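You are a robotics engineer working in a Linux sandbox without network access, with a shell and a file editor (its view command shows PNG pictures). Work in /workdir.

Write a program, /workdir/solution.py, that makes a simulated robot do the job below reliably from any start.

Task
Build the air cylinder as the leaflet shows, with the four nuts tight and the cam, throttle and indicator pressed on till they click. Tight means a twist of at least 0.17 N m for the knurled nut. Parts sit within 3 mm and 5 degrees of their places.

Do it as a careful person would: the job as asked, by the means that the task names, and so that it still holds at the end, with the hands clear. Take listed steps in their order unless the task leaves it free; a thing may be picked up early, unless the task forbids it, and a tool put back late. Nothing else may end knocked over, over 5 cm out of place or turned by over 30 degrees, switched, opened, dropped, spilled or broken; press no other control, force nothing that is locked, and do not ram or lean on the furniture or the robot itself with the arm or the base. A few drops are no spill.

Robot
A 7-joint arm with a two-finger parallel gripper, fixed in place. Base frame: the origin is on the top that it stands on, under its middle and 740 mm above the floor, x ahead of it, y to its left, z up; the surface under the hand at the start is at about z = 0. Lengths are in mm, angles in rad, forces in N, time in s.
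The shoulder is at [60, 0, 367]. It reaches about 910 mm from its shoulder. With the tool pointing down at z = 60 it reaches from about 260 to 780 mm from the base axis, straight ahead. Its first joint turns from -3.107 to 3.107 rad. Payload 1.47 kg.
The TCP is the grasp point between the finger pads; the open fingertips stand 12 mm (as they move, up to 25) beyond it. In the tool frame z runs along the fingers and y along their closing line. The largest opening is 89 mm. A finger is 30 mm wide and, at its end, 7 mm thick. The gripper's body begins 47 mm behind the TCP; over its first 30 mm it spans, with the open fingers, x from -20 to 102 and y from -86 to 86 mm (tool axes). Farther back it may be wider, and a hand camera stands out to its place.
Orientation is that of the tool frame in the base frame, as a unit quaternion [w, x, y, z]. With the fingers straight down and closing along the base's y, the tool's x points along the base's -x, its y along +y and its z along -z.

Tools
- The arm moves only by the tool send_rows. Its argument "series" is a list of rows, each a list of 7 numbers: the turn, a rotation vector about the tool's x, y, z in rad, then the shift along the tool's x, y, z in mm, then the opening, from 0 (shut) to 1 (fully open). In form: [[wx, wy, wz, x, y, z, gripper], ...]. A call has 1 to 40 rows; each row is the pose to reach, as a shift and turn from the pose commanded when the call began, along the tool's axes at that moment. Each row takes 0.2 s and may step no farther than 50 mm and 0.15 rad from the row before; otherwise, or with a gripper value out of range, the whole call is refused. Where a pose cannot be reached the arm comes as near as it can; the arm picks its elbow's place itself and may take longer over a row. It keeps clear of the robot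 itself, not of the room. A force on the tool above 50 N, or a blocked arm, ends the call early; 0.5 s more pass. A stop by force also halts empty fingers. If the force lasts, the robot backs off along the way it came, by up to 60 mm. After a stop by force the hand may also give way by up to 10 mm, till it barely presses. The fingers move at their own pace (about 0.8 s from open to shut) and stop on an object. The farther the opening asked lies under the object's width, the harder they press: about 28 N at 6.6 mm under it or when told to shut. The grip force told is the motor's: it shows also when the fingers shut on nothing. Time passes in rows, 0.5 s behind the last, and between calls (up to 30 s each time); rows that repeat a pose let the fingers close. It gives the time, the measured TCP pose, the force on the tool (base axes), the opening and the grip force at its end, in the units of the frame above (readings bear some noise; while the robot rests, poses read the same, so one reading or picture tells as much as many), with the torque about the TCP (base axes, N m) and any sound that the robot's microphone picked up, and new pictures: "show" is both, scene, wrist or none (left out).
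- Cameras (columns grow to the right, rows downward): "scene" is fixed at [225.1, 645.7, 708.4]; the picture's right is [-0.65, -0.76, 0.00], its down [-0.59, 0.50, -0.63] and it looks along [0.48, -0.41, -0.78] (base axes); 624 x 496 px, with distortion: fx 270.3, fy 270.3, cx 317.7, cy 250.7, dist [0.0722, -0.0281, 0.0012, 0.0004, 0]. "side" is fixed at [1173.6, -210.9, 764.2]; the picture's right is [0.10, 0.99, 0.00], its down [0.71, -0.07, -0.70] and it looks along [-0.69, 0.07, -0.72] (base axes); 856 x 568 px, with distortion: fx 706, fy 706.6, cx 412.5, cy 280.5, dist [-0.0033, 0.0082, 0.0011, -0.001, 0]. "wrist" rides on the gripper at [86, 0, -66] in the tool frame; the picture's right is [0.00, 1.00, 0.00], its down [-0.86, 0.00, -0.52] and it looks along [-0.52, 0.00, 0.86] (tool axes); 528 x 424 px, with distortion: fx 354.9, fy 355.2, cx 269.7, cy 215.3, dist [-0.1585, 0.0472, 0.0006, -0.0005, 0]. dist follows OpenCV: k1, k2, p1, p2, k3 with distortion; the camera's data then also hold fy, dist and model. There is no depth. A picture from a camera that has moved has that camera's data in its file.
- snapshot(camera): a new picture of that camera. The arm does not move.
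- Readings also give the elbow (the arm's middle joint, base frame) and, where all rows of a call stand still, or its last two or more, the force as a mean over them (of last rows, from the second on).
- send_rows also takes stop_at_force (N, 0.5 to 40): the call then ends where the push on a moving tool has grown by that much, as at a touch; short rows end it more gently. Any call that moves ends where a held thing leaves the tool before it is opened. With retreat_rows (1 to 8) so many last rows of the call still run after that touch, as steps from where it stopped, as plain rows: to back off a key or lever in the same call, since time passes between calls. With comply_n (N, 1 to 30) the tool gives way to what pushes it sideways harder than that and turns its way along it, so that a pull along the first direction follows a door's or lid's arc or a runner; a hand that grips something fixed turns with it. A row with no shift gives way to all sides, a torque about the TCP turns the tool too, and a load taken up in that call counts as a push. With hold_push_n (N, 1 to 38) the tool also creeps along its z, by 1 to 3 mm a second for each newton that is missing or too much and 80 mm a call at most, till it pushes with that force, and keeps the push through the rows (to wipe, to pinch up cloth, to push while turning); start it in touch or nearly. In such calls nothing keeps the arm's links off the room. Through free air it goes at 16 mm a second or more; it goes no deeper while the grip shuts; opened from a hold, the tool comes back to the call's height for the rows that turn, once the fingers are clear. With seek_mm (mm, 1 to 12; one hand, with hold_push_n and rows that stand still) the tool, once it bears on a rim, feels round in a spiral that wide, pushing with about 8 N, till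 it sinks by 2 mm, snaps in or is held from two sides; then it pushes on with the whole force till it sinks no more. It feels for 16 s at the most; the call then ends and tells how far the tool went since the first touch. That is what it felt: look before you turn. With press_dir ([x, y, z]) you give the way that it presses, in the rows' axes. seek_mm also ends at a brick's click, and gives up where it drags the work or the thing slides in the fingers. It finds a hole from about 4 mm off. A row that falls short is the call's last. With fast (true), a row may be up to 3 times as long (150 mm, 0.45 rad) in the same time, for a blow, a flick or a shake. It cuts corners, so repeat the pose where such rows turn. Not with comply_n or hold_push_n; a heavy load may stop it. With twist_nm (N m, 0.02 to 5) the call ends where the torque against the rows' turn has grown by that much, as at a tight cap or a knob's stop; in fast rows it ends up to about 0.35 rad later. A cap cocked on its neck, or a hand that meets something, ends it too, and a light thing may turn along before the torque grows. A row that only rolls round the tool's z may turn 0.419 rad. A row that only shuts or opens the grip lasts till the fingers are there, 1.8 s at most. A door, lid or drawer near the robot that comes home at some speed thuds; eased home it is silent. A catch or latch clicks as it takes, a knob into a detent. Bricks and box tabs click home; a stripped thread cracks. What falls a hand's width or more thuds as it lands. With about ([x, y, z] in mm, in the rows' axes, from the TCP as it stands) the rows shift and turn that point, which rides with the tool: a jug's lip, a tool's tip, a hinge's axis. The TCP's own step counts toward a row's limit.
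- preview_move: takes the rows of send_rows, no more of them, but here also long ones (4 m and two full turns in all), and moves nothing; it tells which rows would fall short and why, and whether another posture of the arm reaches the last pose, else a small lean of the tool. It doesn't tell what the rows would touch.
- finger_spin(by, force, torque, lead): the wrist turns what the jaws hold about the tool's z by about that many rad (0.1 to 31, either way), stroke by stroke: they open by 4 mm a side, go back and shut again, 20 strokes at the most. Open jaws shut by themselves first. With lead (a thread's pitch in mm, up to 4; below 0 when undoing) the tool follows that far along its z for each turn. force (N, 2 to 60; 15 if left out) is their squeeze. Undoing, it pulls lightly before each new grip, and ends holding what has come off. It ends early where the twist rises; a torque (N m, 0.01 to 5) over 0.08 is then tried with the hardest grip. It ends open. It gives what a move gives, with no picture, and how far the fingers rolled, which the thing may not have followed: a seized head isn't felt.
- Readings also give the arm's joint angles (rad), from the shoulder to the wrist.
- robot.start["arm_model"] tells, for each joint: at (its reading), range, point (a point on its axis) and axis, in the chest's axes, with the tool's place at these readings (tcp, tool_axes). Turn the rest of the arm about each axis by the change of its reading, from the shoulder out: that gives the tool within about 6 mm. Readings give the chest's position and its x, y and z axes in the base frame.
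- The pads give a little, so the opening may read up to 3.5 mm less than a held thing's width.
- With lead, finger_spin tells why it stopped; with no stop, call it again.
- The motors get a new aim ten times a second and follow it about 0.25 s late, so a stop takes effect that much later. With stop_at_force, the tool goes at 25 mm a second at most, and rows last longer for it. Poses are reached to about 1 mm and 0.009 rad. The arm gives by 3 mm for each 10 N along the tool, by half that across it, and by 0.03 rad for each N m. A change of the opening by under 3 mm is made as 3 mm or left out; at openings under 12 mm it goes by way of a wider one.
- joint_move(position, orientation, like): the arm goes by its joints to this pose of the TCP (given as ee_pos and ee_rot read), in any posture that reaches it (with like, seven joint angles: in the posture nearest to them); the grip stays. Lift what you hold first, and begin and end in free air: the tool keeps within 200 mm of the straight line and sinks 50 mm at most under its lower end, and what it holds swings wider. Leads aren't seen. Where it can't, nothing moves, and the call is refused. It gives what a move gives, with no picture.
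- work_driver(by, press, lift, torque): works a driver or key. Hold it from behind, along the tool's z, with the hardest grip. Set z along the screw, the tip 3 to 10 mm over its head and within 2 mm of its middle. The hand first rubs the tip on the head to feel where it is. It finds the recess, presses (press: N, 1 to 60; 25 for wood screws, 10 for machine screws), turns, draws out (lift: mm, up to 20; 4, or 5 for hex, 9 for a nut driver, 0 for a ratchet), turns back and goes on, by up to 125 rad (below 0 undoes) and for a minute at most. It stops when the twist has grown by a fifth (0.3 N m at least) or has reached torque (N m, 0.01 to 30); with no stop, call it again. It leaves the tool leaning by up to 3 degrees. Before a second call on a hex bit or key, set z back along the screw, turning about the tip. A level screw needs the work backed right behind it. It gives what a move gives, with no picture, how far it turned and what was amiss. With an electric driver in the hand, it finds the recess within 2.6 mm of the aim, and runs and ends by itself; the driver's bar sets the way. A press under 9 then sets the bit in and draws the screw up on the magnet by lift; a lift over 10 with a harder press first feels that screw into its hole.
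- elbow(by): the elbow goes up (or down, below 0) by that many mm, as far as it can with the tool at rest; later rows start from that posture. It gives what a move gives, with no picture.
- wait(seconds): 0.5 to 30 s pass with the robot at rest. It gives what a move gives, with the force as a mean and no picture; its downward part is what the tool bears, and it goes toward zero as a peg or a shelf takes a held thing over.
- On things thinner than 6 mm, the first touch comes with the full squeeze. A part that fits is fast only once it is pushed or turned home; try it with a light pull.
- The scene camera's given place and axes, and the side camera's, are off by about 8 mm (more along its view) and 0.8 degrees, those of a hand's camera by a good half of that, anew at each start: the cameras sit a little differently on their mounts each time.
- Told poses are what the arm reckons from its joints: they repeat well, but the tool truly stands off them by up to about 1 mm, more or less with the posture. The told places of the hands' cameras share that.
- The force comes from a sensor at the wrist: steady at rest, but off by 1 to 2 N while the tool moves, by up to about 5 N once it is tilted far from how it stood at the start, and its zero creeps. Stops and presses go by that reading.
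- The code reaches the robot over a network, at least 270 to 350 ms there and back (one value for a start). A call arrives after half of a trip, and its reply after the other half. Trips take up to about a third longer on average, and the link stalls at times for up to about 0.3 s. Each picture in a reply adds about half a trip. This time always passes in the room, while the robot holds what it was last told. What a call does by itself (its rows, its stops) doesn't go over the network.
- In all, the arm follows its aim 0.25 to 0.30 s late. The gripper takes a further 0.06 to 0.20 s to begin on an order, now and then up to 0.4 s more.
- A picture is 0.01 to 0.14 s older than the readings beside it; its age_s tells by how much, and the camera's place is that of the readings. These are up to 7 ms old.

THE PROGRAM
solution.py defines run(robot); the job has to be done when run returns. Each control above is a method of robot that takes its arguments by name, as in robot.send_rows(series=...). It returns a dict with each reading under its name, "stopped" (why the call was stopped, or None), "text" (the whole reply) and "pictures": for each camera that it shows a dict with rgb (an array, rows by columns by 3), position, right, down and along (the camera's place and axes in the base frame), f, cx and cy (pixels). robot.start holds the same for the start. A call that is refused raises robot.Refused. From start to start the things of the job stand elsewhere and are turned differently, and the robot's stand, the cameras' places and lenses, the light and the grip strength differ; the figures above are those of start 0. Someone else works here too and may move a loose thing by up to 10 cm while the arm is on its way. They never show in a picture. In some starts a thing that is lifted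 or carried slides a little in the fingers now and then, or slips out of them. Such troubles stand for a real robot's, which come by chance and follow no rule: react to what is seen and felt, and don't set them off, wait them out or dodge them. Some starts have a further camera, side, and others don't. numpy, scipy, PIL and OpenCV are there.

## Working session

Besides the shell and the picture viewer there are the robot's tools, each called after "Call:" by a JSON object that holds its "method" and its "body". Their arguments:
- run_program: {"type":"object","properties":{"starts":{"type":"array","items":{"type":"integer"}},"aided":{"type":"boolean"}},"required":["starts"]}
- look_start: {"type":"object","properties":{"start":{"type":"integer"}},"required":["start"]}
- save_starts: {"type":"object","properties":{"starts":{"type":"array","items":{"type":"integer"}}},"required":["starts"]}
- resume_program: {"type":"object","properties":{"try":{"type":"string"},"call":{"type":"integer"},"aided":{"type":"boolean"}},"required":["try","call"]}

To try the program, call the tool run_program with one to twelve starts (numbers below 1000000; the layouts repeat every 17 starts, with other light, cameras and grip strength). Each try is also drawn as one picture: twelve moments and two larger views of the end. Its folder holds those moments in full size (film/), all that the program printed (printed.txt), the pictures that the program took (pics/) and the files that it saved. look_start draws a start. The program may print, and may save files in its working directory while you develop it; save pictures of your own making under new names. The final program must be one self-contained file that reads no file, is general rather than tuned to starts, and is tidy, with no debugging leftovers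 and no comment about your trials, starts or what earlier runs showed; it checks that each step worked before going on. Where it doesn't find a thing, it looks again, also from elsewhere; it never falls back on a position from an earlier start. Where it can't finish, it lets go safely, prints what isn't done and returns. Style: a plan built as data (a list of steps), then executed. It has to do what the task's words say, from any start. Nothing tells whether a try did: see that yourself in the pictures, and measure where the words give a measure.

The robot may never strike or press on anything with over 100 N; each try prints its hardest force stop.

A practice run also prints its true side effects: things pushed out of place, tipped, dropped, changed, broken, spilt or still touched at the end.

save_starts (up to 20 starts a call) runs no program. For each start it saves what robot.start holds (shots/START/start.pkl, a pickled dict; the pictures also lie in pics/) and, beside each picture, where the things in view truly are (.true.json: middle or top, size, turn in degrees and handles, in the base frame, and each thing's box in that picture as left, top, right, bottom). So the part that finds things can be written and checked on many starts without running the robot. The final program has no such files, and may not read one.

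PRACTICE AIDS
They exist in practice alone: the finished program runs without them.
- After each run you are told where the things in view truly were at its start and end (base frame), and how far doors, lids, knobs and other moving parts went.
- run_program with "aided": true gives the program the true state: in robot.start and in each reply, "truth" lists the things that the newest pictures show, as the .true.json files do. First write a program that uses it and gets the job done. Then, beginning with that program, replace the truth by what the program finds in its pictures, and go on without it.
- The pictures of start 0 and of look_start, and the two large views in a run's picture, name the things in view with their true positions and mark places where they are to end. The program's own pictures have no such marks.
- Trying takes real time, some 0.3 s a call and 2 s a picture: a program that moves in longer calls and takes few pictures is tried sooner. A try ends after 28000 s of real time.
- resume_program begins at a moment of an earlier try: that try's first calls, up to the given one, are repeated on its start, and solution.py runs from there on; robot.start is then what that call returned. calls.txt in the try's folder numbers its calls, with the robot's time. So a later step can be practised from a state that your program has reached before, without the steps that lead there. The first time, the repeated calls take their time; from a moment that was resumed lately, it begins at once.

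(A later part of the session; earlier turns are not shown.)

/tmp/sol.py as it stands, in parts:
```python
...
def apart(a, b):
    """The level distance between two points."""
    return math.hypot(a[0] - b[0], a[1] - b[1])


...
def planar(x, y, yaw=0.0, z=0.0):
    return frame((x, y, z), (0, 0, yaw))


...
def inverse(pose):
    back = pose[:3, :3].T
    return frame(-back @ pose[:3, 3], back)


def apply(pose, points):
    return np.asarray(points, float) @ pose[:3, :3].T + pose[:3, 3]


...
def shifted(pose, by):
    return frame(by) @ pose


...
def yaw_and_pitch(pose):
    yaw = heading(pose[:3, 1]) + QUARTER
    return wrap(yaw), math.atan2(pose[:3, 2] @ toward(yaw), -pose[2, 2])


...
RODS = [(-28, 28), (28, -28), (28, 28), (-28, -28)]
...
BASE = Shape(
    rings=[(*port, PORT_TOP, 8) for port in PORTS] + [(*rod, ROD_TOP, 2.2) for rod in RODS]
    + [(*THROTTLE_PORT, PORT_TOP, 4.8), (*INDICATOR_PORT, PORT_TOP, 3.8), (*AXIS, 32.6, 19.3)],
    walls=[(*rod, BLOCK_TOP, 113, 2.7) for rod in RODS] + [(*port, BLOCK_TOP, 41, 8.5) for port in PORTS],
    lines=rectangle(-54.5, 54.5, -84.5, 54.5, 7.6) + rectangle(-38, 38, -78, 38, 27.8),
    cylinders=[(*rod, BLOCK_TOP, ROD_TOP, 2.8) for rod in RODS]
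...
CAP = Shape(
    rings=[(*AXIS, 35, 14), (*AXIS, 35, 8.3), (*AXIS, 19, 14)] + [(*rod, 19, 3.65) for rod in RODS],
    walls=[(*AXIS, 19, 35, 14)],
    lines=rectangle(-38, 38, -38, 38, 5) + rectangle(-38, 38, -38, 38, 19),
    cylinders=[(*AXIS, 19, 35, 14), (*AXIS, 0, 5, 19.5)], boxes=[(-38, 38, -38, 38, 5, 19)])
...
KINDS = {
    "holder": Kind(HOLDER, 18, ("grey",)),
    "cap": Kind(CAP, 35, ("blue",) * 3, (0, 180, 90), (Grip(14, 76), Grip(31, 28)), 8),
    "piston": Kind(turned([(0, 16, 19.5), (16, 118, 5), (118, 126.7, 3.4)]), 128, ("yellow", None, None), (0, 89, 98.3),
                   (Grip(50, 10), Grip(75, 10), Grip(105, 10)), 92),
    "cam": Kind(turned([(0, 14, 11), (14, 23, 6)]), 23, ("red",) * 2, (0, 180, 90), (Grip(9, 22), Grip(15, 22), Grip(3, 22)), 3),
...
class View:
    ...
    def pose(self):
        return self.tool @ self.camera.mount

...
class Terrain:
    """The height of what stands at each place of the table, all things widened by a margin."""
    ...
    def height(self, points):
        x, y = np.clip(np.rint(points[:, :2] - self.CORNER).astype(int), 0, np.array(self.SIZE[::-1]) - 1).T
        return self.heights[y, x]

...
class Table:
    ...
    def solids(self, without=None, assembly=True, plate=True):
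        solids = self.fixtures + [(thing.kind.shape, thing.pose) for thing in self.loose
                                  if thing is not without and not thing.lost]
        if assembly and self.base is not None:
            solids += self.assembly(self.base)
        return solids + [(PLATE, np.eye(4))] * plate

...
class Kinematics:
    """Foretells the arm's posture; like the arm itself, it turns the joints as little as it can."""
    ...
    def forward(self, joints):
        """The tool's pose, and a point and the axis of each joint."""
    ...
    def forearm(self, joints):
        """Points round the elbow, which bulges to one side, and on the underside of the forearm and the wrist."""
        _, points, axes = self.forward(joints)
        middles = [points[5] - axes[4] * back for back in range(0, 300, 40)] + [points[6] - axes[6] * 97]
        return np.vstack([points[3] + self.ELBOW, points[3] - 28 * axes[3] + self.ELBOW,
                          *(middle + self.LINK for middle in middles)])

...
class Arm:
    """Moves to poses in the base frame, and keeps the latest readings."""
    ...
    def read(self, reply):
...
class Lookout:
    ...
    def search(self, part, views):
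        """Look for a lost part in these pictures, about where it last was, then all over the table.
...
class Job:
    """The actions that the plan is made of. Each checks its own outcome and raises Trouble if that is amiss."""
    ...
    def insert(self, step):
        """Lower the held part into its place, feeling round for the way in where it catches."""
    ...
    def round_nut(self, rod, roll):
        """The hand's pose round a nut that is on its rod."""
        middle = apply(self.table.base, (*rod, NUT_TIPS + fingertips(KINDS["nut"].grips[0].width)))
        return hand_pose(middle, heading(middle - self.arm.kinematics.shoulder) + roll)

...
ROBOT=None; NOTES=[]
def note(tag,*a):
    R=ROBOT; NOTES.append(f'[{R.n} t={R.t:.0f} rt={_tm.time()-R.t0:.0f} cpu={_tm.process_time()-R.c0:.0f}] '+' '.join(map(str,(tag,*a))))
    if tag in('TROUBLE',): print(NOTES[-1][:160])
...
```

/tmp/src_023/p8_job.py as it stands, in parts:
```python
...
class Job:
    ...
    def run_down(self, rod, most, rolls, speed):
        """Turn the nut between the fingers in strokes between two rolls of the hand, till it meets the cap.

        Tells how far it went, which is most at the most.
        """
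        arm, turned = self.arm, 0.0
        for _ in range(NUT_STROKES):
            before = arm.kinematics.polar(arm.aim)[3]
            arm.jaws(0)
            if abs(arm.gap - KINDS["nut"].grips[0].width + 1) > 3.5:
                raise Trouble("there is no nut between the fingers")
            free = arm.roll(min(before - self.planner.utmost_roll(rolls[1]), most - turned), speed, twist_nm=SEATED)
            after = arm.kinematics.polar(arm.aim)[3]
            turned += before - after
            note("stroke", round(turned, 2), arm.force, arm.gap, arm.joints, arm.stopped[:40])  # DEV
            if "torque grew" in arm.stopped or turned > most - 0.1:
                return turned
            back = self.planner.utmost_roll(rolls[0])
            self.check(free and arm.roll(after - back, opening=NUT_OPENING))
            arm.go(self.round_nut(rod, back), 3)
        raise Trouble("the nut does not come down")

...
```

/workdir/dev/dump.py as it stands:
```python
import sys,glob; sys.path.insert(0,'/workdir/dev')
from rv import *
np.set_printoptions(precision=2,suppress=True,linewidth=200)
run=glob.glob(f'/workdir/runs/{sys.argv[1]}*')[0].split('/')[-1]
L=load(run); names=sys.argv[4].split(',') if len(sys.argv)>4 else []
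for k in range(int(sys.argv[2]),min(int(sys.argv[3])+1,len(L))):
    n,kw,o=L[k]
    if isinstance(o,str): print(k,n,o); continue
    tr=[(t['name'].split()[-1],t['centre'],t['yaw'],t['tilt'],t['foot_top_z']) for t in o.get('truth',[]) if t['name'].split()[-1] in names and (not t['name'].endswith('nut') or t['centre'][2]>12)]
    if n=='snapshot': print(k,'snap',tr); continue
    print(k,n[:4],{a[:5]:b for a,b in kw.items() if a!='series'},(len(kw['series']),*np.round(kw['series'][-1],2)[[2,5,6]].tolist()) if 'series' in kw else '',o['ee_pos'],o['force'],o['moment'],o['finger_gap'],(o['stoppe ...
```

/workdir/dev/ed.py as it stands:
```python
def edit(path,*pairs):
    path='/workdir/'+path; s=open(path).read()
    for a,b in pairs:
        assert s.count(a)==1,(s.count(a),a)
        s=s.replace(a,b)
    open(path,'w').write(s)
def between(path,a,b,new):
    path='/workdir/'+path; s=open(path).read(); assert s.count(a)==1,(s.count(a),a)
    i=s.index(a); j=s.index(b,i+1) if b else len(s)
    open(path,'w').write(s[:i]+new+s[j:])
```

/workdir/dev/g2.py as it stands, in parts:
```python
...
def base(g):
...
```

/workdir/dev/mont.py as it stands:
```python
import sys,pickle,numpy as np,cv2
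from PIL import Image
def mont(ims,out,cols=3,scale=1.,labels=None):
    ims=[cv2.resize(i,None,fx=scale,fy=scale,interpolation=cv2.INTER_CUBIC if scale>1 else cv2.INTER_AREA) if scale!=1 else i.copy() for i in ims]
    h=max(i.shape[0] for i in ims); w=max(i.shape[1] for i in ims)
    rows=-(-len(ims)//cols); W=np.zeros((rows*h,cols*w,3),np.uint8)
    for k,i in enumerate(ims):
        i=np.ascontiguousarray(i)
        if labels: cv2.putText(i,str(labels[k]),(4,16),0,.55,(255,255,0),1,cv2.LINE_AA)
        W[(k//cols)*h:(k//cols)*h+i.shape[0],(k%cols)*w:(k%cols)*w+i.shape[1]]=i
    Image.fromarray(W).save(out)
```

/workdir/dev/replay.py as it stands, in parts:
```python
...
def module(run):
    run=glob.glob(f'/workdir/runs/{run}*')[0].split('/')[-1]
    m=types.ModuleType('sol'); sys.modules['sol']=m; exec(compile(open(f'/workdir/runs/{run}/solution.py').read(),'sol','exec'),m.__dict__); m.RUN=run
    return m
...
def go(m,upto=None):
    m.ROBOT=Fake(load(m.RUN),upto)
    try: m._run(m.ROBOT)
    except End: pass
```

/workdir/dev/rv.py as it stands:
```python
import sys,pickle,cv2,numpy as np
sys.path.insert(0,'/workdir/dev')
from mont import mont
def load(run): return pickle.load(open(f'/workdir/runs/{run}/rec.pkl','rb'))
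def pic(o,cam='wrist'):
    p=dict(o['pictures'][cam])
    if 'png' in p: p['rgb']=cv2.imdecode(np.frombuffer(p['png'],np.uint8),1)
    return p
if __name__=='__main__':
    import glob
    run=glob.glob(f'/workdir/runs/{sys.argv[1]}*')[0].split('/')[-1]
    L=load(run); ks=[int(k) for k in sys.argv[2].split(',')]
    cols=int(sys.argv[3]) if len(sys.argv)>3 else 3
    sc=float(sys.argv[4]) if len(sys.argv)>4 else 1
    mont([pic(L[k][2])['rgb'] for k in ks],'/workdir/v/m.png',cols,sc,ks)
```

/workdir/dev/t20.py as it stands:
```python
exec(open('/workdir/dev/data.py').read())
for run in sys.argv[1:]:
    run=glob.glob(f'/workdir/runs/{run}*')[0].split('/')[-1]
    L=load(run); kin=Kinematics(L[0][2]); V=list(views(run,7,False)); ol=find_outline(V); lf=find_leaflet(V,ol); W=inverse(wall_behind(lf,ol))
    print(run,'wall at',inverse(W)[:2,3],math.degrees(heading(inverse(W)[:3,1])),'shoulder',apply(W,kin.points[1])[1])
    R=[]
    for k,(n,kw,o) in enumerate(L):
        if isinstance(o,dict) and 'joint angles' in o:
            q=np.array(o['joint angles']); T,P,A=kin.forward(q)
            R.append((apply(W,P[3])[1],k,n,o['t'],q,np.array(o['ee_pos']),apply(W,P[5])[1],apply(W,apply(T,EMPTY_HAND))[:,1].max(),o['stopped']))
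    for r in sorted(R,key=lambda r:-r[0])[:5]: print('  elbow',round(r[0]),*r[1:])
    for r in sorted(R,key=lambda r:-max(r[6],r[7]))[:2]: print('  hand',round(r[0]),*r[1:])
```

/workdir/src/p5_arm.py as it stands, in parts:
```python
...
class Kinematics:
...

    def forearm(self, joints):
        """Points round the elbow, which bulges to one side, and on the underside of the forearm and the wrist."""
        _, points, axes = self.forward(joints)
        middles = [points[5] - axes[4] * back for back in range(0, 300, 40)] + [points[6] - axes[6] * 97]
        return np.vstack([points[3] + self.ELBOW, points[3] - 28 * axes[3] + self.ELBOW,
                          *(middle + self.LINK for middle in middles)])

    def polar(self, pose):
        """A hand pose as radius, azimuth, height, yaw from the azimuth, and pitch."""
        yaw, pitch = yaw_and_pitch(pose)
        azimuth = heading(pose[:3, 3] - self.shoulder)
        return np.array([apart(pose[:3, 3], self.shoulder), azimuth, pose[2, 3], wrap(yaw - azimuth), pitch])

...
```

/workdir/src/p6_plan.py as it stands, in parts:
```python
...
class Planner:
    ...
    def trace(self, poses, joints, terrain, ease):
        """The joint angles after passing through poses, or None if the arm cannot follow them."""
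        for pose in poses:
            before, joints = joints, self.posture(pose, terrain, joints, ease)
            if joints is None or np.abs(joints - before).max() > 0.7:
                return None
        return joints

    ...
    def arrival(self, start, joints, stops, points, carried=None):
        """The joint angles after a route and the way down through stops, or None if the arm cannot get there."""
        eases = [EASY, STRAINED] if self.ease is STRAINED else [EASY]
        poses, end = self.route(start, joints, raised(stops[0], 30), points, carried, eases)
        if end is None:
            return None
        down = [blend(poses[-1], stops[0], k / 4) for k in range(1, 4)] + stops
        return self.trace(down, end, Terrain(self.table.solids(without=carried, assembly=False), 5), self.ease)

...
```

```bash
cd /workdir; cat > dev/scan.py <<'E'
import sys,glob,re; sys.path.insert(0,'/workdir/dev')
from rv import load
import numpy as np
for d in sorted(glob.glob(f'/workdir/runs/{sys.argv[1]}*')):
    L=load(d.split('/')[-1]); out=[]; heard={}
    F=max((np.linalg.norm(o['force']),k) for k,(n,kw,o) in enumerate(L) if isinstance(o,dict) and 'force' in o)
    for k,(n,kw,o) in enumerate(L):
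        if isinstance(o,str): out.append(f'{k} {o[:80]}'); continue
        t=o.get('text','')
        if 'leant' in t or 'blocked' in (o.get('stopped') or ''): out.append(f'{k} LEANT')
        if o.get('heard'): heard.setdefault(o['heard'][:40],[]).append(k)
    N=open(d+'/notes.txt').read()
    print(d.split('/')[-1],'maxF',round(F[0]),F[1],out,heard,{w:N.count('] '+w) for w in('seek','push','not taken','knocked','examined','ease','TROUBLE','twist') if '] '+w in N},'joint_move',sum(n=='joint_move' for n,_,_ in L))
E
python dev/scan.py 024; grep -nE "^\[(3[0-9][0-9]|4[0-4][0-9]) " runs/024_start220/notes.txt | grep -vE "stroke" | cut -c1-200 | head -80
```

```text
024_start204 maxF 8 255 [] {'snap': [461, 484, 509]} {'seek': 3, 'push': 5, 'twist': 8} joint_move 3
024_start205 maxF 6 303 [] {'snap': [438, 461, 486]} {'push': 2, 'not taken': 1, 'examined': 1, 'twist': 8} joint_move 3
024_start206 maxF 5 135 ['397 LEANT', '398 LEANT', '399 LEANT', '400 LEANT'] {'snap': [441, 466, 517]} {'seek': 4, 'push': 6, 'not taken': 1, 'examined': 2, 'twist': 8} joint_move 3
024_start208 maxF 6 335 [] {'snap': [470, 496, 550]} {'seek': 1, 'push': 4, 'not taken': 1, 'examined': 1, 'twist': 8} joint_move 4
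024_start211 maxF 8 152 [] {'snap': [493, 519, 544]} {'seek': 4, 'push': 8, 'examined': 1, 'TROUBLE': 1, 'twist': 8} joint_move 4
024_start212 maxF 7 268 [] {'snap': [460, 502, 531]} {'push': 5, 'not taken': 1, 'examined': 1, 'twist': 8} joint_move 2
024_start215 maxF 4 442 [] {'snap': [466, 493, 522]} {'seek': 3, 'push': 5, 'twist': 8} joint_move 2
024_start216 maxF 7 211 [] {'snap': [441, 479, 505]} {'seek': 2, 'push': 6, 'twist': 8} joint_move 2
024_start217 maxF 7 229 [] {'snap': [414, 452, 526]} {'push': 2, 'not taken': 1, 'examined': 2, 'twist': 8} joint_move 4
024_start218 maxF 5 209 [] {'snap': [470, 512, 559]} {'seek': 1, 'push': 4, 'examined': 1, 'ease': 1, 'twist': 8} joint_move 3
024_start219 maxF 8 342 [] {'snap': [497, 538, 563]} {'push': 3, 'not taken': 1, 'knocked': 1, 'examined': 2, 'twist': 8} joint_move 3
024_start220 maxF 11 335 [] {'snap': [504, 527, 564]} {'seek': 1, 'push': 3, 'examined': 1, 'TROUBLE': 2, 'twist': 8} joint_move 2
145:[305 t=696 rt=811 cpu=32] base Fit(x=array([-0.06,  0.47, -0.  ]), match=0.6358547906805999, count=137)
146:[305 t=696 rt=811 cpu=32] seated nut Fit(x=array([ 0.19,  0.33, -0.32]), match=0.9080009983010489, count=73)
147:[305 t=696 rt=811 cpu=32] DONE screw on: nut None
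148:[305 t=696 rt=811 cpu=33] move nut [153.89   0.48  31.16   0.    -0.39] [380.63  -0.3   31.16   0.    -0.39] False
149:[307 t=702 rt=815 cpu=33] spot nut [-0.08 -0.15 -0.  ] 0.86 0.8178493050475494
150:[310 t=712 rt=820 cpu=33] spot nut [-0.54 -0.06  0.  ] 0.68 0.8663517643789942
151:[311 t=714 rt=821 cpu=33] H [11.08  0.   28.96] [11.34  0.   29.03] 22.0
152:[314 t=717 rt=824 cpu=34] held Fit(x=array([-0.31, -0.26, -0.16,  0.  ]), match=0.6798670219652581, count=66) Fit(x=array([-0.04, -0.28, -0.3 ,  0.  ]), match=0.6806545835552793, count=66) 1.2
153:[319 t=729 rt=831 cpu=34] move nut [380.78  -0.3   32.16   0.     0.  ] [536.86  -0.6  152.16  -0.1    0.  ] True
154:[321 t=732 rt=833 cpu=34] spot nut [ 0.08  0.09 -0.  ] 0.89 0.8781512605042017
155:[324 t=741 rt=837 cpu=34] spot nut [-0.31  0.35 -0.  ] 0.76 0.8694620253164557
156:[325 t=743 rt=838 cpu=34] H [-0.54  0.   32.  ] [ 0.    0.   32.16] 22.0
157:[328 t=746 rt=841 cpu=34] held Fit(x=array([-0.02, -0.19,  0.28,  0.01]), match=0.6654772581877532, count=54) Fit(x=array([-0.03, -0.18,  0.33,  0.01]), match=0.674689045658818, count=54) 0.8
158:[331 t=754 rt=847 cpu=34] held Fit(x=array([ 0.04, -0.15,  0.23,  0.  ]), match=0.9041655800559304, count=55) Fit(x=array([-0.03, -0.14,  0.33,  0.  ]), match=0.9234352805397728, count=55) 0.7
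159:[331 t=754 rt=847 cpu=34] base Fit(x=array([ 0.19, -0.35,  0.  ]), match=0.7398707150674826, count=323)
160:[333 t=757 rt=850 cpu=34] probe [-28.49 -28.12 125.4 ] [-0.2  0.1  0.1]
161:[334 t=759 rt=852 cpu=34] push [-28.2 -28.  124.6] [-0.6 -0.1 -0.5]
162:[335 t=777 rt=880 cpu=34] seek [-31.03 -27.81 118.5 ] [-2.4  3.7  9.6] 
172:[372 t=872 rt=1035 cpu=35] base Fit(x=array([ 0.19, -0.08, -0.  ]), match=0.2101165683283282, count=173)
173:[372 t=872 rt=1035 cpu=35] seated nut Fit(x=array([ 0.01, -0.87, -0.78]), match=0.2650023159915454, count=73)
174:[374 t=878 rt=1040 cpu=35] base Fit(x=array([0.07, 0.28, 0.  ]), match=0.28842041119426287, count=294)
175:[374 t=878 rt=1040 cpu=35] seated nut Fit(x=array([-0.94, -1.81,  1.24]), match=0.8609858921595982, count=77)
176:[374 t=878 rt=1040 cpu=35] DONE screw on: nut None
177:[376 t=881 rt=1042 cpu=35] base Fit(x=array([ 0.54, -0.33,  0.  ]), match=0.22993240029003487, count=233)
178:[377 t=885 rt=1045 cpu=36] TROUBLE the hand does not get round the nut
179:[381 t=890 rt=1052 cpu=36] refind [(0.86, array([-8.44,  5.52,  0.54])), (0.85, array([-8.36,  5.52,  0.66]))]
180:[381 t=890 rt=1052 cpu=36] base Fit(x=array([-0.35,  0.18,  0.  ]), match=0.8629852009710864, count=321)
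181:[383 t=893 rt=1055 cpu=36] base Fit(x=array([ 0.26, -0.19, -0.  ]), match=0.7565845160314879, count=197)
185:[397 t=934 rt=1113 cpu=37] twist (-28, 28) 2.261012002370255 the twist at the wrist rose to the torque asked for 33.5
186:[400 t=937 rt=1116 cpu=37] base Fit(x=array([-0.73,  0.33, -0.  ]), match=0.6277462059343365, count=284)
188:[404 t=957 rt=1142 cpu=37] twist (28, -28) 0.017603002194883643 the twist at the wrist rose to the torque asked for 32.5
189:[407 t=961 rt=1144 cpu=37] base Fit(x=array([-0.25, -0.18,  0.  ]), match=0.7626086718415561, count=73)
191:[414 t=991 rt=1176 cpu=37] twist (28, 28) 0.3601358469437619 the twist at the wrist rose to the torque asked for 32.5
192:[417 t=995 rt=1179 cpu=37] base Fit(x=array([ 0.46,  0.01, -0.  ]), match=0.7353033710726731, count=278)
194:[421 t=1014 rt=1200 cpu=37] twist (-28, -28) 0.12704789813743655 the twist at the wrist rose to the torque asked for 32.5
195:[424 t=1019 rt=1205 cpu=37] base Fit(x=array([ 0.08,  0.24, -0.  ]), match=0.7837112173849706, count=181)
197:[428 t=1038 rt=1225 cpu=37] twist (-28, 28) 0.0922549655617777 the twist at the wrist rose to the torque asked for 32.5
198:[431 t=1041 rt=1227 cpu=37] base Fit(x=array([0.06, 0.19, 0.  ]), match=0.6381047107682761, count=277)
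200:[435 t=1060 rt=1248 cpu=37] twist (28, -28) 0.02109860733729274 the twist at the wrist rose to the torque asked for 32.5
201:[438 t=1064 rt=1251 cpu=38] base Fit(x=array([-0.72,  0.04,  0.  ]), match=0.8251417426652806, count=93)
203:[443 t=1098 rt=1296 cpu=38] twist (28, 28) 0.05906091549543824 the twist at the wrist rose to the torque asked for 32.5
204:[446 t=1102 rt=1300 cpu=38] base Fit(x=array([ 0.41, -0.32,  0.  ]), match=0.6984525827261118, count=312)
```

```bash
cd /workdir && sed -n 163,171p runs/024_start220/notes.txt | cut -c1-200; python dev/dump.py 024_start220 329 345 base,nut | cut -c1-260; python - <<'E'
import sys; sys.path.insert(0,'dev')
from rv import load
L=load('024_start220'); print(L[335][2]['text'][-700:])
L=load('024_start206')
for k in range(393,403):
    n,kw,o=L[k]; print(k,n,o.get('ee_pos'),o.get('elbow'),o.get('joint angles'),[l for l in o.get('text','').split('\n') if 'leant' in l or 'hardest' in l])
E
python dev/t20.py 024_start206 | cut -c1-200; grep -E "^\[(39[0-9]|40[0-3]) " runs/024_start206/notes.txt | cut -c1-200
```

```text
[337 t=780 rt=885 cpu=34] stroke 2.49 [-2.   2.9  7.9] 22.0 [ 0.29  0.8  -1.03  1.91  0.85  0.96  2.04] 
[341 t=792 rt=903 cpu=34] stroke 7.7 [-3.3 -3.2  0. ] 22.0 [ 0.28  0.79 -1.01  1.91  0.84  0.94  2.05] 
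[345 t=804 rt=920 cpu=35] stroke 12.9 [-5.1 -3.9  0. ] 22.0 [ 0.28  0.79 -1.01  1.91  0.83  0.94  2.06] 
[349 t=814 rt=935 cpu=35] stroke 18.1 [-5.7 -3.8  0.1] 21.7 [ 0.27  0.77 -1.    1.92  0.82  0.93  2.07] 
[353 t=826 rt=952 cpu=35] stroke 23.3 [-4.6 -4.8  0.1] 21.7 [ 0.27  0.76 -0.99  1.92  0.8   0.92  2.08] 
[357 t=836 rt=968 cpu=35] stroke 28.5 [-5.4 -4.1  0. ] 22.0 [ 0.26  0.76 -0.98  1.91  0.79  0.92  2.09] 
[361 t=847 rt=988 cpu=35] stroke 33.7 [-1.1 -5.3  0.1] 22.0 [ 0.25  0.75 -0.97  1.92  0.78  0.91  2.09] 
[365 t=858 rt=1010 cpu=35] stroke 38.9 [-2.9 -3.6  0.1] 21.1 [ 0.24  0.74 -0.96  1.91  0.77  0.92  2.1 ] 
[369 t=869 rt=1031 cpu=35] stroke 43.79 [ 0.  -1.7 -0.1] 21.1 [ 0.21  0.71 -0.91  1.92  0.72  0.88  1.82] stopped in row 14: the torque grew by th
329 send {} (17, 0.4, -155.22, 0.0) [504.6, -303.2, 209.2] [-0.1, -0.3, -0.3] [0.05, -0.02, 0.02] 22.0  
330 send {'stop_': 5} (10, 0.0, 42.06, 0.0) [503.7, -304.0, 167.2] [0.2, -0.1, -0.2] [0.01, 0.02, 0.01] 22.0  
331 snap [('base', [511.0, -274.0, 63.0], 50.0, 0, [0.0, 126.0]), ('nut', [504.0, -304.0, 144.0], -41.0, 1, [135.0, 152.0]), ('nut', [539.0, -261.0, 122.0], -28.0, 0, [114.0, 131.0]), ('nut', [497.0, -225.0, 122.0], -162.0, 0, [114.0, 131.0]), ('nut', [461.0, 
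332 send {'stop_': 5} (3, -0.0, 6.56, 0.0) [504.0, -303.8, 160.8] [0.0, -0.2, -0.2] [0.02, -0.01, 0.02] 22.0  
333 send {'stop_': 3.5} (7, -0.0, 10.59, 0.0) [503.5, -304.7, 157.4] [-0.2, 0.1, 0.1] [0.03, 0.0, 0.0] 22.0 stopped in row 4: the force on 
334 send {'stop_': 7} (8, -0.0, 7.4, 0.0) [503.6, -304.4, 156.6] [-0.6, -0.1, -0.5] [0.08, -0.04, 0.01] 22.0 stopped in row 5: the force on 
335 send {'seek_': 3, 'hold_': 8, 'press': [0.001189929794142146, -0.00256584861493172, 0.9999960002359863]} (5, 0.0, 0.0, 0.0) [501.5, -306.4, 150.5] [-2.4, 3.7, 9.6] [0.17, -0.05, -0.01] 22.0  
336 send {} (2, 0.0, 0.0, 0.0) [501.5, -306.4, 150.5] [-2.2, 3.6, 9.4] [0.16, -0.01, -0.01] 22.0  
337 send {'twist': 0.13} (8, 2.49, 0.0, 0.0) [500.6, -306.3, 149.8] [-2.0, 2.9, 7.9] [0.15, -0.02, 0.04] 22.0  
338 send {} (15, 1.08, 0.0, 0.3) [499.9, -305.9, 145.3] [-0.1, -0.4, 0.0] [0.06, -0.03, 0.01] 26.7  
339 send {} (2, -0.0, -0.73, 0.3) [502.3, -303.7, 146.6] [-0.2, -0.5, 0.1] [0.07, -0.04, 0.0] 26.7  
340 send {} (2, 0.0, 0.0, 0.0) [500.5, -304.9, 146.1] [-2.3, -1.1, 1.0] [0.03, 0.08, 0.0] 22.0  
341 send {'twist': 0.13} (15, -1.08, 0.0, 0.0) [499.0, -306.0, 145.2] [-3.3, -3.2, 0.0] [0.05, 0.07, 0.02] 22.0  
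342 send {} (15, 1.08, 0.0, 0.3) [502.4, -304.3, 145.8] [-0.5, 0.2, 0.2] [-0.05, -0.06, 0.0] 26.7  
343 send {} (1, 0.0, -1.8, 0.3) [502.3, -304.1, 147.3] [-1.2, -0.9, -0.1] [0.07, 0.05, 0.01] 26.7  
344 send {} (2, 0.0, 0.0, 0.0) [500.0, -305.3, 147.2] [-4.9, -1.5, 1.1] [0.0, 0.02, -0.01] 22.0  
345 send {'twist': 0.13} (15, -1.08, 0.0, 0.0) [499.6, -306.1, 146.5] [-5.1, -3.9, 0.0] [0.03, 0.16, 0.02] 22.0  
t: 776.8
ee_pos: [501.5, -306.4, 150.5]
ee_rot: [0.001, 0.937, -0.349, 0.001]
force: [-2.4, 3.7, 9.6]
mean force: [-0.77, -0.51, 7.36]
moment: [0.17, -0.05, -0.01]
finger_gap: 22.0
grasp_force: 27.7
joint angles: [-0.031, 0.562, -0.623, 1.944, 0.457, 0.777, -0.202]
elbow: [251.0, -37.0, 592.0]
joints allow a turn about the tool's z of: [3.665, -3.84]
the tool went since the first touch: [-2.1, -2.5, -1.8]
chest position: [0.1, -0.1, 366.9]
chest axes: [[1.0, 0.0, 0.0002], [0.0, 1.0, -0.0001], [-0.0002, 0.0001, 1.0]]
393 send_rows [774.6, -411.5, 39.2] [339.1, -86.2, 310.1] [-0.175, 1.637, -0.757, 0.75, 0.761, 0.215, 0.23] []
394 send_rows [774.8, -410.7, 52.4] [343.2, -79.9, 322.9] [-0.155, 1.588, -0.738, 0.808, 0.77, 0.209, 0.195] []
395 snapshot None None None []
396 send_rows [637.9, -341.7, 55.6] [350.0, 21.0, 433.0] [0.171, 1.197, -0.583, 1.684, 1.054, -0.168, 0.014] []
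397 send_rows [641.6, -343.0, 41.7] [351.9, 12.1, 423.0] [0.133, 1.229, -0.541, 1.642, 1.044, -0.202, 0.017] ['the forearm leant on something, up to 14 N']
398 send_rows [646.8, -343.1, 41.5] [352.9, 10.2, 418.8] [0.127, 1.241, -0.539, 1.623, 1.038, -0.208, 0.023] ['the forearm leant on something, up to 41 N', 'hardest press of base, trunk or arm so far: 41 N']
399 send_rows [646.9, -342.6, 40.4] [353.0, 14.0, 416.9] [0.141, 1.251, -0.557, 1.62, 1.047, -0.194, 0.033] ['the forearm leant on something, up to 41 N', 'hardest press of base, trunk or arm so far: 41 N']
400 send_rows [638.1, -342.3, 53.8] [349.9, 20.1, 432.0] [0.168, 1.201, -0.583, 1.681, 1.045, -0.164, 0.023] ['the forearm leant on something, up to 38 N', 'hardest press of base, trunk or arm so far: 41 N']
401 send_rows [579.1, -0.3, 401.1] [155.0, 47.9, 644.9] [0.899, 0.243, -1.021, 1.656, 0.211, 1.363, -0.157] ['hardest press of base, trunk or arm so far: 41 N']
402 joint_move [580.4, -0.2, 399.7] [153.0, 0.0, 650.1] [-0.002, 0.141, 0.002, 1.662, 0.0, 1.34, 0.0] ['hardest press of base, trunk or arm so far: 41 N']
024_start206 wall at [ 144.01 -471.21] -134.25593818975716 shoulder -278.8005750994847
  elbow -186 17 send_rows 37.5 [ 0.39 -0.5  -0.26  2.08 -0.19  1.44 -2.53] [420.3  -0.2 480.3] -458.758927098212 -440.7237065728462 None
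  elbow -220 15 send_rows 34.5 [ 0.22 -0.4  -0.1   2.   -0.16  1.53 -1.67] [420.2   0.3 480.5] -486.7709748983733 -453.0314728532265 None
  elbow -235 422 send_rows 1063.7 [-0.13 -0.38 -0.17  2.94 -0.13  0.59  0.09] [319.6 -74.1 168.9] -365.7936556019027 -324.21695810434994 None
  elbow -235 424 send_rows 1066.3 [-0.13 -0.38 -0.18  2.93 -0.12  0.59  0.09] [320.  -75.2 168.7] -365.99171809112966 -324.1167320920285 None
  elbow -238 4 send_rows 14.0 [-0.02 -0.38  0.02  1.98  0.01  1.55 -0.  ] [419.9  -0.1 480.7] -477.131935147473 -459.20814437759293 None
  hand -334 527 send_rows 1311.5 [-1.48 -0.25  0.84  2.25  0.21  1.06  1.8 ] [ 405.3 -231.5  313.9] -353.1157634761374 -233.58898340322455 None
  hand -323 525 send_rows 1309.7 [-1.5  -0.18  0.89  2.33  0.18  0.93  1.84] [ 405.8 -231.3  274. ] -350.69762039211184 -233.83246273158863 None
[391 t=998 rt=1171 cpu=44] spot bush [-0.14  0.78  0.  ] 0.47 0.4489262913522925
[392 t=1000 rt=1172 cpu=44] H [-16.03  -0.    27.4 ] [-15.79  -0.    28.48] 20.7
[395 t=1003 rt=1175 cpu=44] held Fit(x=array([ 0.49, -0.12, -0.41, -0.01]), match=0.5491830135913606, count=47) Fit(x=array([ 0.12, -0.14, -0.91, -0.07]), match=0.6604488597196692, count=51) 7.3
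[402 t=1021 rt=1193 cpu=45] move bush [687.35  -0.53  39.16   0.     0.  ] [439.2   -0.51 155.16  -0.28   0.  ] True
```

```bash
cd /workdir && cat > dev/t32.py <<'E'
exec(open('/workdir/dev/replay.py').read())
m=module(sys.argv[1])
old=m.Arm.roll; J=[None]; R=[None]; out=[]
ord_=m.Job.run_down
def rd(self,rod,*a):
    J[0]=self; R[0]=rod; out.append([]); return ord_(self,rod,*a)
m.Job.run_down=rd
def roll(self,angle,step=0.4,**o):
    r=old(self,angle,step,**o)
    if 'twist_nm' in o: out[-1].append((m.apart(self.pose[:3,3],J[0].round_nut(R[0],0)[:3,3]),np.linalg.norm(self.force[:2])))
    return r
m.Arm.roll=roll
of=m.Arm.follow
def follow(self,*a,**k):
    r=of(self,*a,**k)
    if m.RUN.endswith('206') and 396<=m.ROBOT.n<=400:
        P=self.kinematics.forearm(self.joints); T=m.Terrain(J[0].table.solids(),5); d=T.height(P)-P[:,2]; print(m.ROBOT.n,d.max(),P[d.argmax()],d.argmax(),len(P),J[0].table.base[:2,3])
    return r
m.Arm.follow=follow
go(m,int(sys.argv[2]))
for o in out[:4]: print(m.RUN,' '.join(f'{a:.1f}/{b:.0f}' for a,b in o))
E
( for r in 206 204 212; do python dev/t32.py 024_start$r 402; done > /tmp/a.txt 2>&1 & for r in 220 211 215; do python dev/t32.py 024_start$r 402; done > /tmp/b.txt 2>&1; wait); cat /tmp/a.txt /tmp/b.txt
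```

```text
396 -93.66011682484609 [ 476.61 -144.48  139.66] 55 310 [ 443.98 -213.02]
397 -77.95667544701004 [ 478.58 -145.5   123.96] 55 310 [ 443.98 -213.02]
398 -75.2938746295955 [ 481.07 -146.61  121.29] 55 310 [ 443.98 -213.02]
399 -74.88010674291917 [ 481.59 -146.36  120.88] 55 310 [ 443.98 -213.02]
400 -92.40733524128254 [ 476.34 -145.77  138.41] 55 310 [ 443.98 -213.02]
024_start206 0.2/4 0.5/3 0.6/1 0.4/3 0.8/3 0.7/3 1.1/4 0.7/3
024_start206 0.3/3 0.7/3 0.7/3 0.4/0 0.1/1 0.4/3 0.7/3 0.3/2
024_start206 0.5/0 0.6/2 0.9/2 0.8/3 0.3/3 0.7/2 1.1/2 0.1/0
024_start206 0.4/0 0.5/1 0.8/2 0.7/2 0.5/3 0.4/2 0.8/2 0.7/1
024_start204 0.1/1 0.5/3 0.1/2 0.4/2 0.3/2 0.3/2 0.6/1 0.4/0
024_start204 0.9/2 0.4/1 0.6/2 0.4/3 0.5/2 0.4/2 0.4/1 0.4/2
024_start204 1.0/5 0.4/3 0.4/2 0.5/3 0.6/3 0.8/3 0.3/2 1.3/3
024_start204 0.5/5 0.4/2 0.3/1 0.3/2 0.3/1 0.3/2 0.5/1 0.4/0
024_start212 0.8/4 0.2/2 0.6/2 0.4/4 1.0/3 0.5/0 0.3/1 0.9/3
024_start212 1.1/3 0.6/4 0.8/3 0.3/4 0.7/5 0.7/4 0.6/4 0.5/2
024_start212 2.1/6 0.2/2 0.3/4 1.3/4 0.8/4 0.7/4 0.4/4 0.6/1
024_start212 0.6/4 0.2/2 0.2/1 0.2/4 0.1/2 0.1/1 0.6/1 0.4/0
[109 t=243 rt=25 cpu=25] TROUBLE the cap slipped out
[377 t=885 rt=35 cpu=36] TROUBLE the hand does not get round the nut
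024_start220 0.2/3 0.4/1 0.1/0 0.4/2 0.1/2 0.2/1 0.7/1 0.6/2
024_start220 0.4/2 0.6/2 0.5/2 0.7/2 0.3/2 0.5/2 1.0/2 0.6/1
024_start220 0.2/3 0.4/3 0.2/0 0.1/1 0.1/2 0.1/0 0.3/1 0.2/1
024_start220 3.9/4 5.0/5 4.6/6 4.8/7 3.8/7 4.2/7 3.0/5 3.0/5 3.2/2
[107 t=257 rt=21 cpu=22] TROUBLE the cap slipped out
024_start211 0.4/1 0.4/1 0.2/1 0.1/0 0.1/2 0.5/2 0.4/1 0.2/1
024_start211 0.2/1 0.4/2 0.4/2 0.4/2 0.4/5 0.6/2 0.3/2 0.2/1
024_start211 1.4/3 0.5/1 0.6/2 0.4/3 0.4/4 0.4/3 0.4/2 1.0/1
024_start211 0.7/2 0.4/2 0.2/2 0.2/4 0.2/1 0.2/2 0.4/2 0.6/1
024_start215 0.8/1 0.3/1 0.5/2 0.1/1 0.1/1 0.0/1 0.1/2 0.3/3
024_start215 0.8/1 0.4/1 0.3/2 0.8/3 0.3/1 0.4/1 0.6/3 0.2/1
024_start215 0.5/3 0.3/2 0.2/2 0.0/0 0.4/2 0.1/1 0.4/2 0.3/1
024_start215 0.5/2 0.3/3 0.5/3 0.1/1 0.3/1 0.3/1 0.3/2 0.3/0
```

```bash
cd /workdir && cat > /tmp/q.py <<'E'
exec(open('/workdir/dev/data.py').read())
L=load('024_start206'); kin=Kinematics(L[0][2])
B=planar(443.98,-213.02,math.radians(136))
sol=[(BASE,B),(CAP,B@planar(0,0,0,95)),(KINDS['piston'].shape,B@planar(0,0,0,35))]+[(KINDS['nut'].shape,B@planar(*r,0,114)) for r in RODS]
C=np.vstack([apply(p,s.corners) for s,p in sol])
for k in (396,397,398):
    q=np.array(L[k][2]['joint angles']); T,P,A=kin.forward(q)
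    print(k,q,'P5',P[5],'P6',P[6],'A4',A[4],'A5',A[5],'A6',A[6],'tool',T[:3,3],yaw_and_pitch(T))
    F=np.column_stack([A[4],A[5],np.cross(A[4],A[5])]); loc=(C-P[5])@F
    d=np.hypot(np.hypot(loc[:,1],loc[:,2]),np.maximum(loc[:,0],0))
    for i in np.argsort(d)[:4]: print('   forearm',round(d[i]),C[i],loc[i])
    loc=apply(inverse(T),C); d=np.hypot(loc[:,0],loc[:,1])+np.maximum(-295-loc[:,2],0)
    for i in np.argsort(d)[:2]: print('   tool',round(d[i]),C[i],loc[i])
L=load('021_start160'); kin=Kinematics(L[0][2])
print(L[111][2]['joint angles']); T,P,A=kin.forward(np.array(L[111][2]['joint angles'])); print(P,A)
print([ (t['name'],t['centre'],t['yaw']) for t in L[0][2]['truth']+L[20][2]['truth'] if 'leaf' in t['name'] or 'base' in t['name']])
E
python /tmp/q.py; ls runs/024_start206/film | head -20; grep -n "^39[5-9] \|^40[0-1] " runs/024_start206/calls.txt | cut -c1-120
```

```text
396 [ 0.17  1.2  -0.58  1.68  1.05 -0.17  0.01] P5 [ 522.04 -144.48  175.71] P6 [ 584.49 -249.69  161.36] A4 [ 0.29 -0.51 -0.81] A5 [ 0.86  0.51 -0.01] A6 [ 0.35 -0.61 -0.7 ] tool [ 637.6  -341.68   55.73] (-1.0429619936362546, 0.7886974167735298)
   forearm 81 [ 487.57 -202.19  131.  ] [ 55.61 -58.52  -0.52]
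   forearm 81 [ 491.14 -204.49  131.  ] [ 57.81 -56.63   2.59]
   forearm 82 [ 483.38 -201.43  131.  ] [ 54.03 -61.73  -2.82]
   forearm 83 [ 493.57 -207.98  131.  ] [ 60.27 -56.34   6.04]
   tool 96 [ 493.71 -216.32  131.  ] [ -74.19   61.49 -181.1 ]
   tool 96 [ 494.47 -212.14  131.  ] [ -76.46   58.73 -183.4 ]
397 [ 0.13  1.23 -0.54  1.64  1.04 -0.2   0.02] P5 [ 524.02 -145.5   160.01] P6 [ 587.27 -250.32  146.4 ] A4 [ 0.29 -0.48 -0.83] A5 [ 0.86  0.52 -0.  ] A6 [ 0.37 -0.61 -0.7 ] tool [ 642.14 -342.01   41.42] (-1.0388528643372945, 0.7947215065865284)
   forearm 73 [ 487.57 -202.19  131.  ] [ 40.86 -60.38   8.23]
   forearm 73 [ 491.14 -204.49  131.  ] [ 42.99 -58.51  11.41]
   forearm 75 [ 483.38 -201.43  131.  ] [ 39.3  -63.57   5.89]
   forearm 75 [ 493.57 -207.98  131.  ] [ 45.36 -58.25  14.93]
   tool 90 [ 494.47 -212.14  131.  ] [ -66.62   60.73 -196.4 ]
   tool 90 [ 493.71 -216.32  131.  ] [ -64.35   63.51 -194.11]
398 [ 0.13  1.24 -0.54  1.62  1.04 -0.21  0.02] P5 [ 526.5  -146.61  157.35] P6 [ 590.75 -250.96  144.83] A4 [ 0.29 -0.48 -0.83] A5 [ 0.85  0.52 -0.  ] A6 [ 0.38 -0.61 -0.69] tool [ 646.93 -342.96   40.81] (-1.0340698083605258, 0.8036392227265217)
   forearm 73 [ 491.14 -204.49  131.  ] [ 39.27 -60.36  10.48]
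   forearm 73 [ 487.57 -202.19  131.  ] [ 37.12 -62.19   7.3 ]
   forearm 74 [ 493.57 -207.98  131.  ] [ 41.65 -60.13  14.  ]
   forearm 75 [ 483.38 -201.43  131.  ] [ 35.54 -65.36   4.94]
   tool 92 [ 494.47 -212.14  131.  ] [ -66.68   63.06 -200.17]
   tool 92 [ 493.71 -216.32  131.  ] [ -64.43   65.85 -197.88]
[-1.403, 1.258, 0.789, 1.723, 0.257, -0.208, -1.342]
[[  60.      0.1   367.  ]
 [  60.      0.1   367.  ]
 [ 106.58 -274.77  457.2 ]
 [ 145.22 -279.81  422.02]
 [ 406.9  -336.3   194.77]
 [ 406.9  -336.3   194.77]
 [ 471.41 -426.45  140.85]] [[ 0.    0.    1.  ]
 [ 0.99  0.17  0.  ]
 [ 0.16 -0.94  0.31]
 [ 0.66  0.33  0.68]
 [ 0.7   0.05 -0.71]
 [ 0.7   0.08  0.7 ]
 [ 0.71 -0.16 -0.69]]
[('cylinder base', [367.0, -292.0, 63.0], 135.0), ('leaflet', [188.0, -594.0, 133.0], 140.0), ('cylinder base', [367.0, -292.0, 63.0], 135.0), ('leaflet', [188.0, -594.0, 133.0], 140.0)]
00_0s.png
01_38s.png
02_100s.png
03_148s.png
04_213s.png
05_301s.png
06_430s.png
07_598s.png
08_831s.png
09_982s.png
10_1157s.png
11_1312s.png
395:395 1003.6 s snapshot
396:396 1006.7 s send_rows
397:397 1008.5 s send_rows
398:398 1011.0 s send_rows
399:399 1012.7 s send_rows
400:400 1014.2 s send_rows
401:401 1018.5 s send_rows
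```

```bash
cd /workdir && PYTHONPATH=dev python - <<'E'
from ed import *
between('src/p5_arm.py','    def forearm(self, joints):','    def polar(','''    def forearm(self, joints):
        """Points round the elbow and on the underside of the forearm and the wrist. Both joints bulge to one side."""
        _, points, axes = self.forward(joints)
        middles = [points[5] - axes[4] * back for back in range(0, 300, 40)] + [points[6] - axes[6] * 97]
        middles += [middle - 33 * axes[5] for middle in middles[:3]]
        return np.vstack([points[3] + self.ELBOW, points[3] - 28 * axes[3] + self.ELBOW,
                          *(middle + self.LINK for middle in middles)])

''')
edit('src/p6_plan.py',
 ("        return self.trace(down, end, Terrain(self.table.solids(without=carried, assembly=False), 5), self.ease)",
  "        return self.trace(down, end, Terrain(self.table.solids(without=carried), 14), self.ease)"))
edit('src/p8_job.py',
 ("""            note("stroke", round(turned, 2), arm.force, arm.gap, arm.joints, arm.stopped[:40])  # DEV
""","""            astray = (arm.pose - self.round_nut(rod, after))[:3, 3] * (1, 1, 0)
            if np.linalg.norm(astray) > 1.5:  # the rod has drawn the hand aside, so the base has shifted
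                self.table.base = shifted(self.table.base, astray)
            note("stroke", round(turned, 2), astray, arm.force, arm.gap, arm.joints, arm.stopped[:40])  # DEV
"""))
E
for mode in plain moved; do (timeout 280 python dev/tplan.py $mode 0 1 2 3 4 5 6 7 8 > /tmp/a.txt 2>&1 & timeout 280 python dev/tplan.py $mode 9 10 11 12 13 14 15 16 > /tmp/b.txt 2>&1; wait); grep -hE "FAIL|STR|ODD|^---|Error" /tmp/a.txt /tmp/b.txt | cut -c1-220 | tr '\n' ' '; echo; done; grep -E "knocked|examined|not taken" runs/024_start219/notes.txt runs/024_start206/notes.txt runs/024_start217/notes.txt | cut -c1-250
```

```text
--- 0 --- 1 --- 2 --- 3 --- 4 --- 5 --- 6 --- 7 --- 8 --- 9 --- 10 --- 11 --- 12 --- 13 --- 14    piston  [r863 psi0.0 p52 w10 e0 -> r671 psi-0.5 p52 STRETCH 15.9s] [r680 psi0.0 p0 w10 e0 -> r501 psi-0.2 p0 0.1s] --- 15 --- 16 
--- 0 --- 1 --- 2 --- 3 --- 4 --- 5 --- 6 --- 7 --- 8 --- 9 --- 10 --- 11 --- 12 --- 13 --- 14 --- 15 --- 16 
runs/024_start219/notes.txt:[35 t=96 rt=144 cpu=24] not taken  62.8
runs/024_start219/notes.txt:[48 t=122 rt=172 cpu=27] examined barrel [ 478.96 -588.73   35.  ] [0.86 0.57 0.77 1.  ] [(array([ 478.9 , -588.42,   35.  ]), 0.0, array([0.91, 0.64, 0.54, 3.  ]))]
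runs/024_start219/notes.txt:[48 t=122 rt=172 cpu=27] knocked piston [ 610.79 -441.39   64.  ]
runs/024_start219/notes.txt:[54 t=133 rt=181 cpu=28] examined piston [ 610.22 -440.21   64.  ] [1.11 0.79 0.84 1.  ] [(array([ 610.44, -440.14,   64.  ]), 0.0, array([1.24, 0.88, 0.73, 3.  ]))]
runs/024_start206/notes.txt:[386 t=982 rt=1157 cpu=41] examined bush [ 780.83 -420.89   12.  ] [1.27 0.93 0.87 1.  ] [(array([ 780.42, -418.28,   12.  ]), 0.0, array([0.83, 0.47, 0.72, 3.  ]))]
runs/024_start206/notes.txt:[488 t=1210 rt=1367 cpu=51] not taken  32.5
runs/024_start206/notes.txt:[495 t=1224 rt=1377 cpu=53] examined indicator [442.99 -39.61   8.  ] [0.85 0.57 0.77 1.  ] [(array([442.94, -39.63,   8.  ]), 1.57, array([1.09, 0.77, 0.63, 3.  ]))]
runs/024_start217/notes.txt:[476 t=1197 rt=1402 cpu=41] examined indicator [421.71 -93.58   8.  ] [1.04 0.79 0.71 1.  ] [(array([421.45, -93.66,   8.  ]), 1.57, array([1.13, 0.84, 0.59, 3.  ]))]
runs/024_start217/notes.txt:[481 t=1211 rt=1412 cpu=42] not taken  31.7
runs/024_start217/notes.txt:[490 t=1228 rt=1426 cpu=44] examined indicator [420.47 -93.74   8.  ] [0.97 0.73 0.67 1.  ] [(array([421.72, -93.44,   8.  ]), 1.57, array([1.11, 0.82, 0.58, 3.  ]))]
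```

```bash
cd /workdir && grep -E "^\[(37[5-9]|38[0-9]|39[0-2]) " runs/024_start206/notes.txt | cut -c1-200; grep -E "^\[(46[0-9]|4[789][0-9]|50[0-5]) " runs/024_start217/notes.txt | cut -c1-200; cat dev/t24.py; grep -h "] spot" runs/024*/notes.txt | python -c "
import sys,re,collections
R=collections.defaultdict(list)
for l in sys.stdin:
    m=re.search(r'spot (\w+) \[.*\] ([\d.]+) (\S+)',l); R[m[1]].append((float(m[2]),None if m[3]=='None' else round(float(m[3]),2)))
for k,v in R.items(): print(k,len(v),sorted(v,key=lambda a:a[0]+(a[1] if a[1] is not None else 0.6))[:6])
"
```

```text
[375 t=955 rt=1134 cpu=36] DONE tighten: nuts None
[375 t=955 rt=1136 cpu=38] move bush [827.94  -0.53  31.31   0.     0.79] [672.14  -0.53  31.31  -0.51   0.79] False
[377 t=960 rt=1140 cpu=38] spot bush [-0.5  -1.03  0.  ] 0.28 0.25336927223719674
[386 t=982 rt=1157 cpu=41] examined bush [ 780.83 -420.89   12.  ] [1.27 0.93 0.87 1.  ] [(array([ 780.42, -418.28,   12.  ]), 0.0, array([0.83, 0.47, 0.72, 3.  ]))]
[386 t=982 rt=1160 cpu=44] move bush [824.56  -0.52  31.31  -0.3    0.79] [672.14  -0.53  31.31  -0.51   0.79] False
[388 t=989 rt=1164 cpu=44] spot bush [0.21 0.13 0.  ] 0.97 0.7496580027359782
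[391 t=998 rt=1171 cpu=44] spot bush [-0.14  0.78  0.  ] 0.47 0.4489262913522925
[392 t=1000 rt=1172 cpu=44] H [-16.03  -0.    27.4 ] [-15.79  -0.    28.48] 20.7
[460 t=1170 rt=1380 cpu=40] spot indicator [ 0.33  0.46 -0.  ] 0.7 0.7809088196462658
[461 t=1172 rt=1381 cpu=40] H [27.02  0.   19.46] [27.   -0.   19.19] 16.1
[464 t=1175 rt=1384 cpu=40] held Fit(x=array([-0.11, -0.28,  0.33,  0.01]), match=0.7206903745050299, count=73) Fit(x=array([-0.06, -0.29,  0.31,  0.01]), match=0.7203715076185253, count=73) 1.1
[469 t=1186 rt=1392 cpu=40] move indicator [374.39  -0.21  31.47  -1.03   0.65] [459.49  -0.85  68.83  -2.35  -0.92] True
[471 t=1189 rt=1395 cpu=40] spot indicator [-1.89 -1.07  0.  ] 0.42 0.24969400244798043
[476 t=1197 rt=1402 cpu=41] examined indicator [421.71 -93.58   8.  ] [1.04 0.79 0.71 1.  ] [(array([421.45, -93.66,   8.  ]), 1.57, array([1.13, 0.84, 0.59, 3.  ]))]
[476 t=1197 rt=1402 cpu=42] move indicator [367.1   -0.23  31.47   2.14  -0.65] [459.49  -0.85  68.83   0.79   0.92] True
[478 t=1201 rt=1406 cpu=42] spot indicator [ 0.1   0.69 -0.  ] 0.76 None
[481 t=1211 rt=1412 cpu=42] spot indicator [ 0.45  1.29 -0.  ] 0.39 0.2
[481 t=1211 rt=1412 cpu=42] not taken  31.7
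[490 t=1228 rt=1426 cpu=44] examined indicator [420.47 -93.74   8.  ] [0.97 0.73 0.67 1.  ] [(array([421.72, -93.44,   8.  ]), 1.57, array([1.11, 0.82, 0.58, 3.  ]))]
[490 t=1228 rt=1427 cpu=45] move indicator [369.87  -0.24  27.19  -0.97   0.  ] [376.53  -0.25  27.19   1.01   0.  ] False
[492 t=1235 rt=1431 cpu=46] spot indicator [-0.09 -0.24 -0.  ] 0.65 0.8327345828524364
[495 t=1245 rt=1438 cpu=46] spot indicator [-0.2   0.43 -0.  ] 0.62 0.6066780901686992
[496 t=1247 rt=1439 cpu=46] H [26.2   0.   19.09] [27.   -0.   19.19] 15.6
[499 t=1250 rt=1442 cpu=46] held Fit(x=array([-0.15, -0.16,  0.36,  0.  ]), match=0.7548954010009765, count=70) Fit(x=array([-0.07, -0.15,  0.32,  0.01]), match=0.7557547196097996, count=69) 0.7
[504 t=1261 rt=1450 cpu=46] move indicator [372.96  -0.27  31.47   1.03   0.65] [459.49  -0.85  68.83  -2.35  -0.92] True
exec(open('/workdir/dev/replay.py').read())
import cv2
m=module('021_start168'); old=m.Lookout.candidates
ims=[]
def hook(self,part,views,near=None):
    r=old(self,part,views,near)
    if near is not None:
        kind=part.kind
        for v in views:
            clear=v.clear_of(self.table.solids(),0)
            pose=m.planar(529,-543)
            print(m.ROBOT.n,'patches',list(m.patches(v,v.shows('glass')&clear,10,0.45*84,1.4*84+12)),'ovl',m.overlap(v,clear,kind,pose),m.refine(kind,pose,[v],2.0)[1], 'fits', self.is_possible(m.Thing('barrel',pose)))
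            im=v.image.astype(np.uint8).copy(); im[v.shows('glass')]=(255,0,255); im[~clear]//=2; ims.append(im)
    return r
m.Lookout.candidates=hook; go(m,54)
mont(ims,'/workdir/v/m.png',2,1,list(range(len(ims))))
barrel 32 [(0.04, 0.0), (0.53, 0.67), (0.72, 0.49), (0.7, 0.58), (0.37, 0.94), (0.52, 0.82)]
piston 32 [(0.84, 0.19), (0.85, 0.56), (0.6, 0.92), (0.61, 0.95), (0.67, 0.9), (0.66, 0.93)]
sleeve 28 [(0.71, 0.92), (0.71, 0.92), (0.71, 0.92), (0.71, 0.93), (0.73, 0.93), (0.74, 0.93)]
spring 28 [(0.36, 0.82), (0.37, 0.87), (0.45, 0.8), (0.49, 0.76), (0.48, 0.8), (0.41, 0.88)]
cap 44 [(0.01, 0.1), (0.5, 0.69), (0.44, 0.75), (0.57, 0.63), (0.51, 0.74), (0.57, 0.77)]
nut 116 [(0.8, 0.39), (0.55, 0.73), (0.6, 0.69), (0.53, 0.78), (0.53, 0.81), (0.48, 0.87)]
bush 33 [(0.0, 0.0), (0.28, 0.25), (0.47, 0.45), (0.55, 0.84), (0.6, 0.86), (0.61, 0.86)]
cam 28 [(0.33, 0.9), (0.42, 0.89), (0.4, 0.92), (0.4, 0.93), (0.46, 0.93), (0.48, 0.94)]
throttle 34 [(0.37, 0.6), (0.47, 0.61), (0.48, 0.62), (0.37, 0.81), (0.45, 0.77), (0.46, 0.76)]
indicator 44 [(0.19, 0.18), (0.28, 0.29), (0.39, 0.2), (0.28, 0.38), (0.42, 0.25), (0.37, 0.44)]
```

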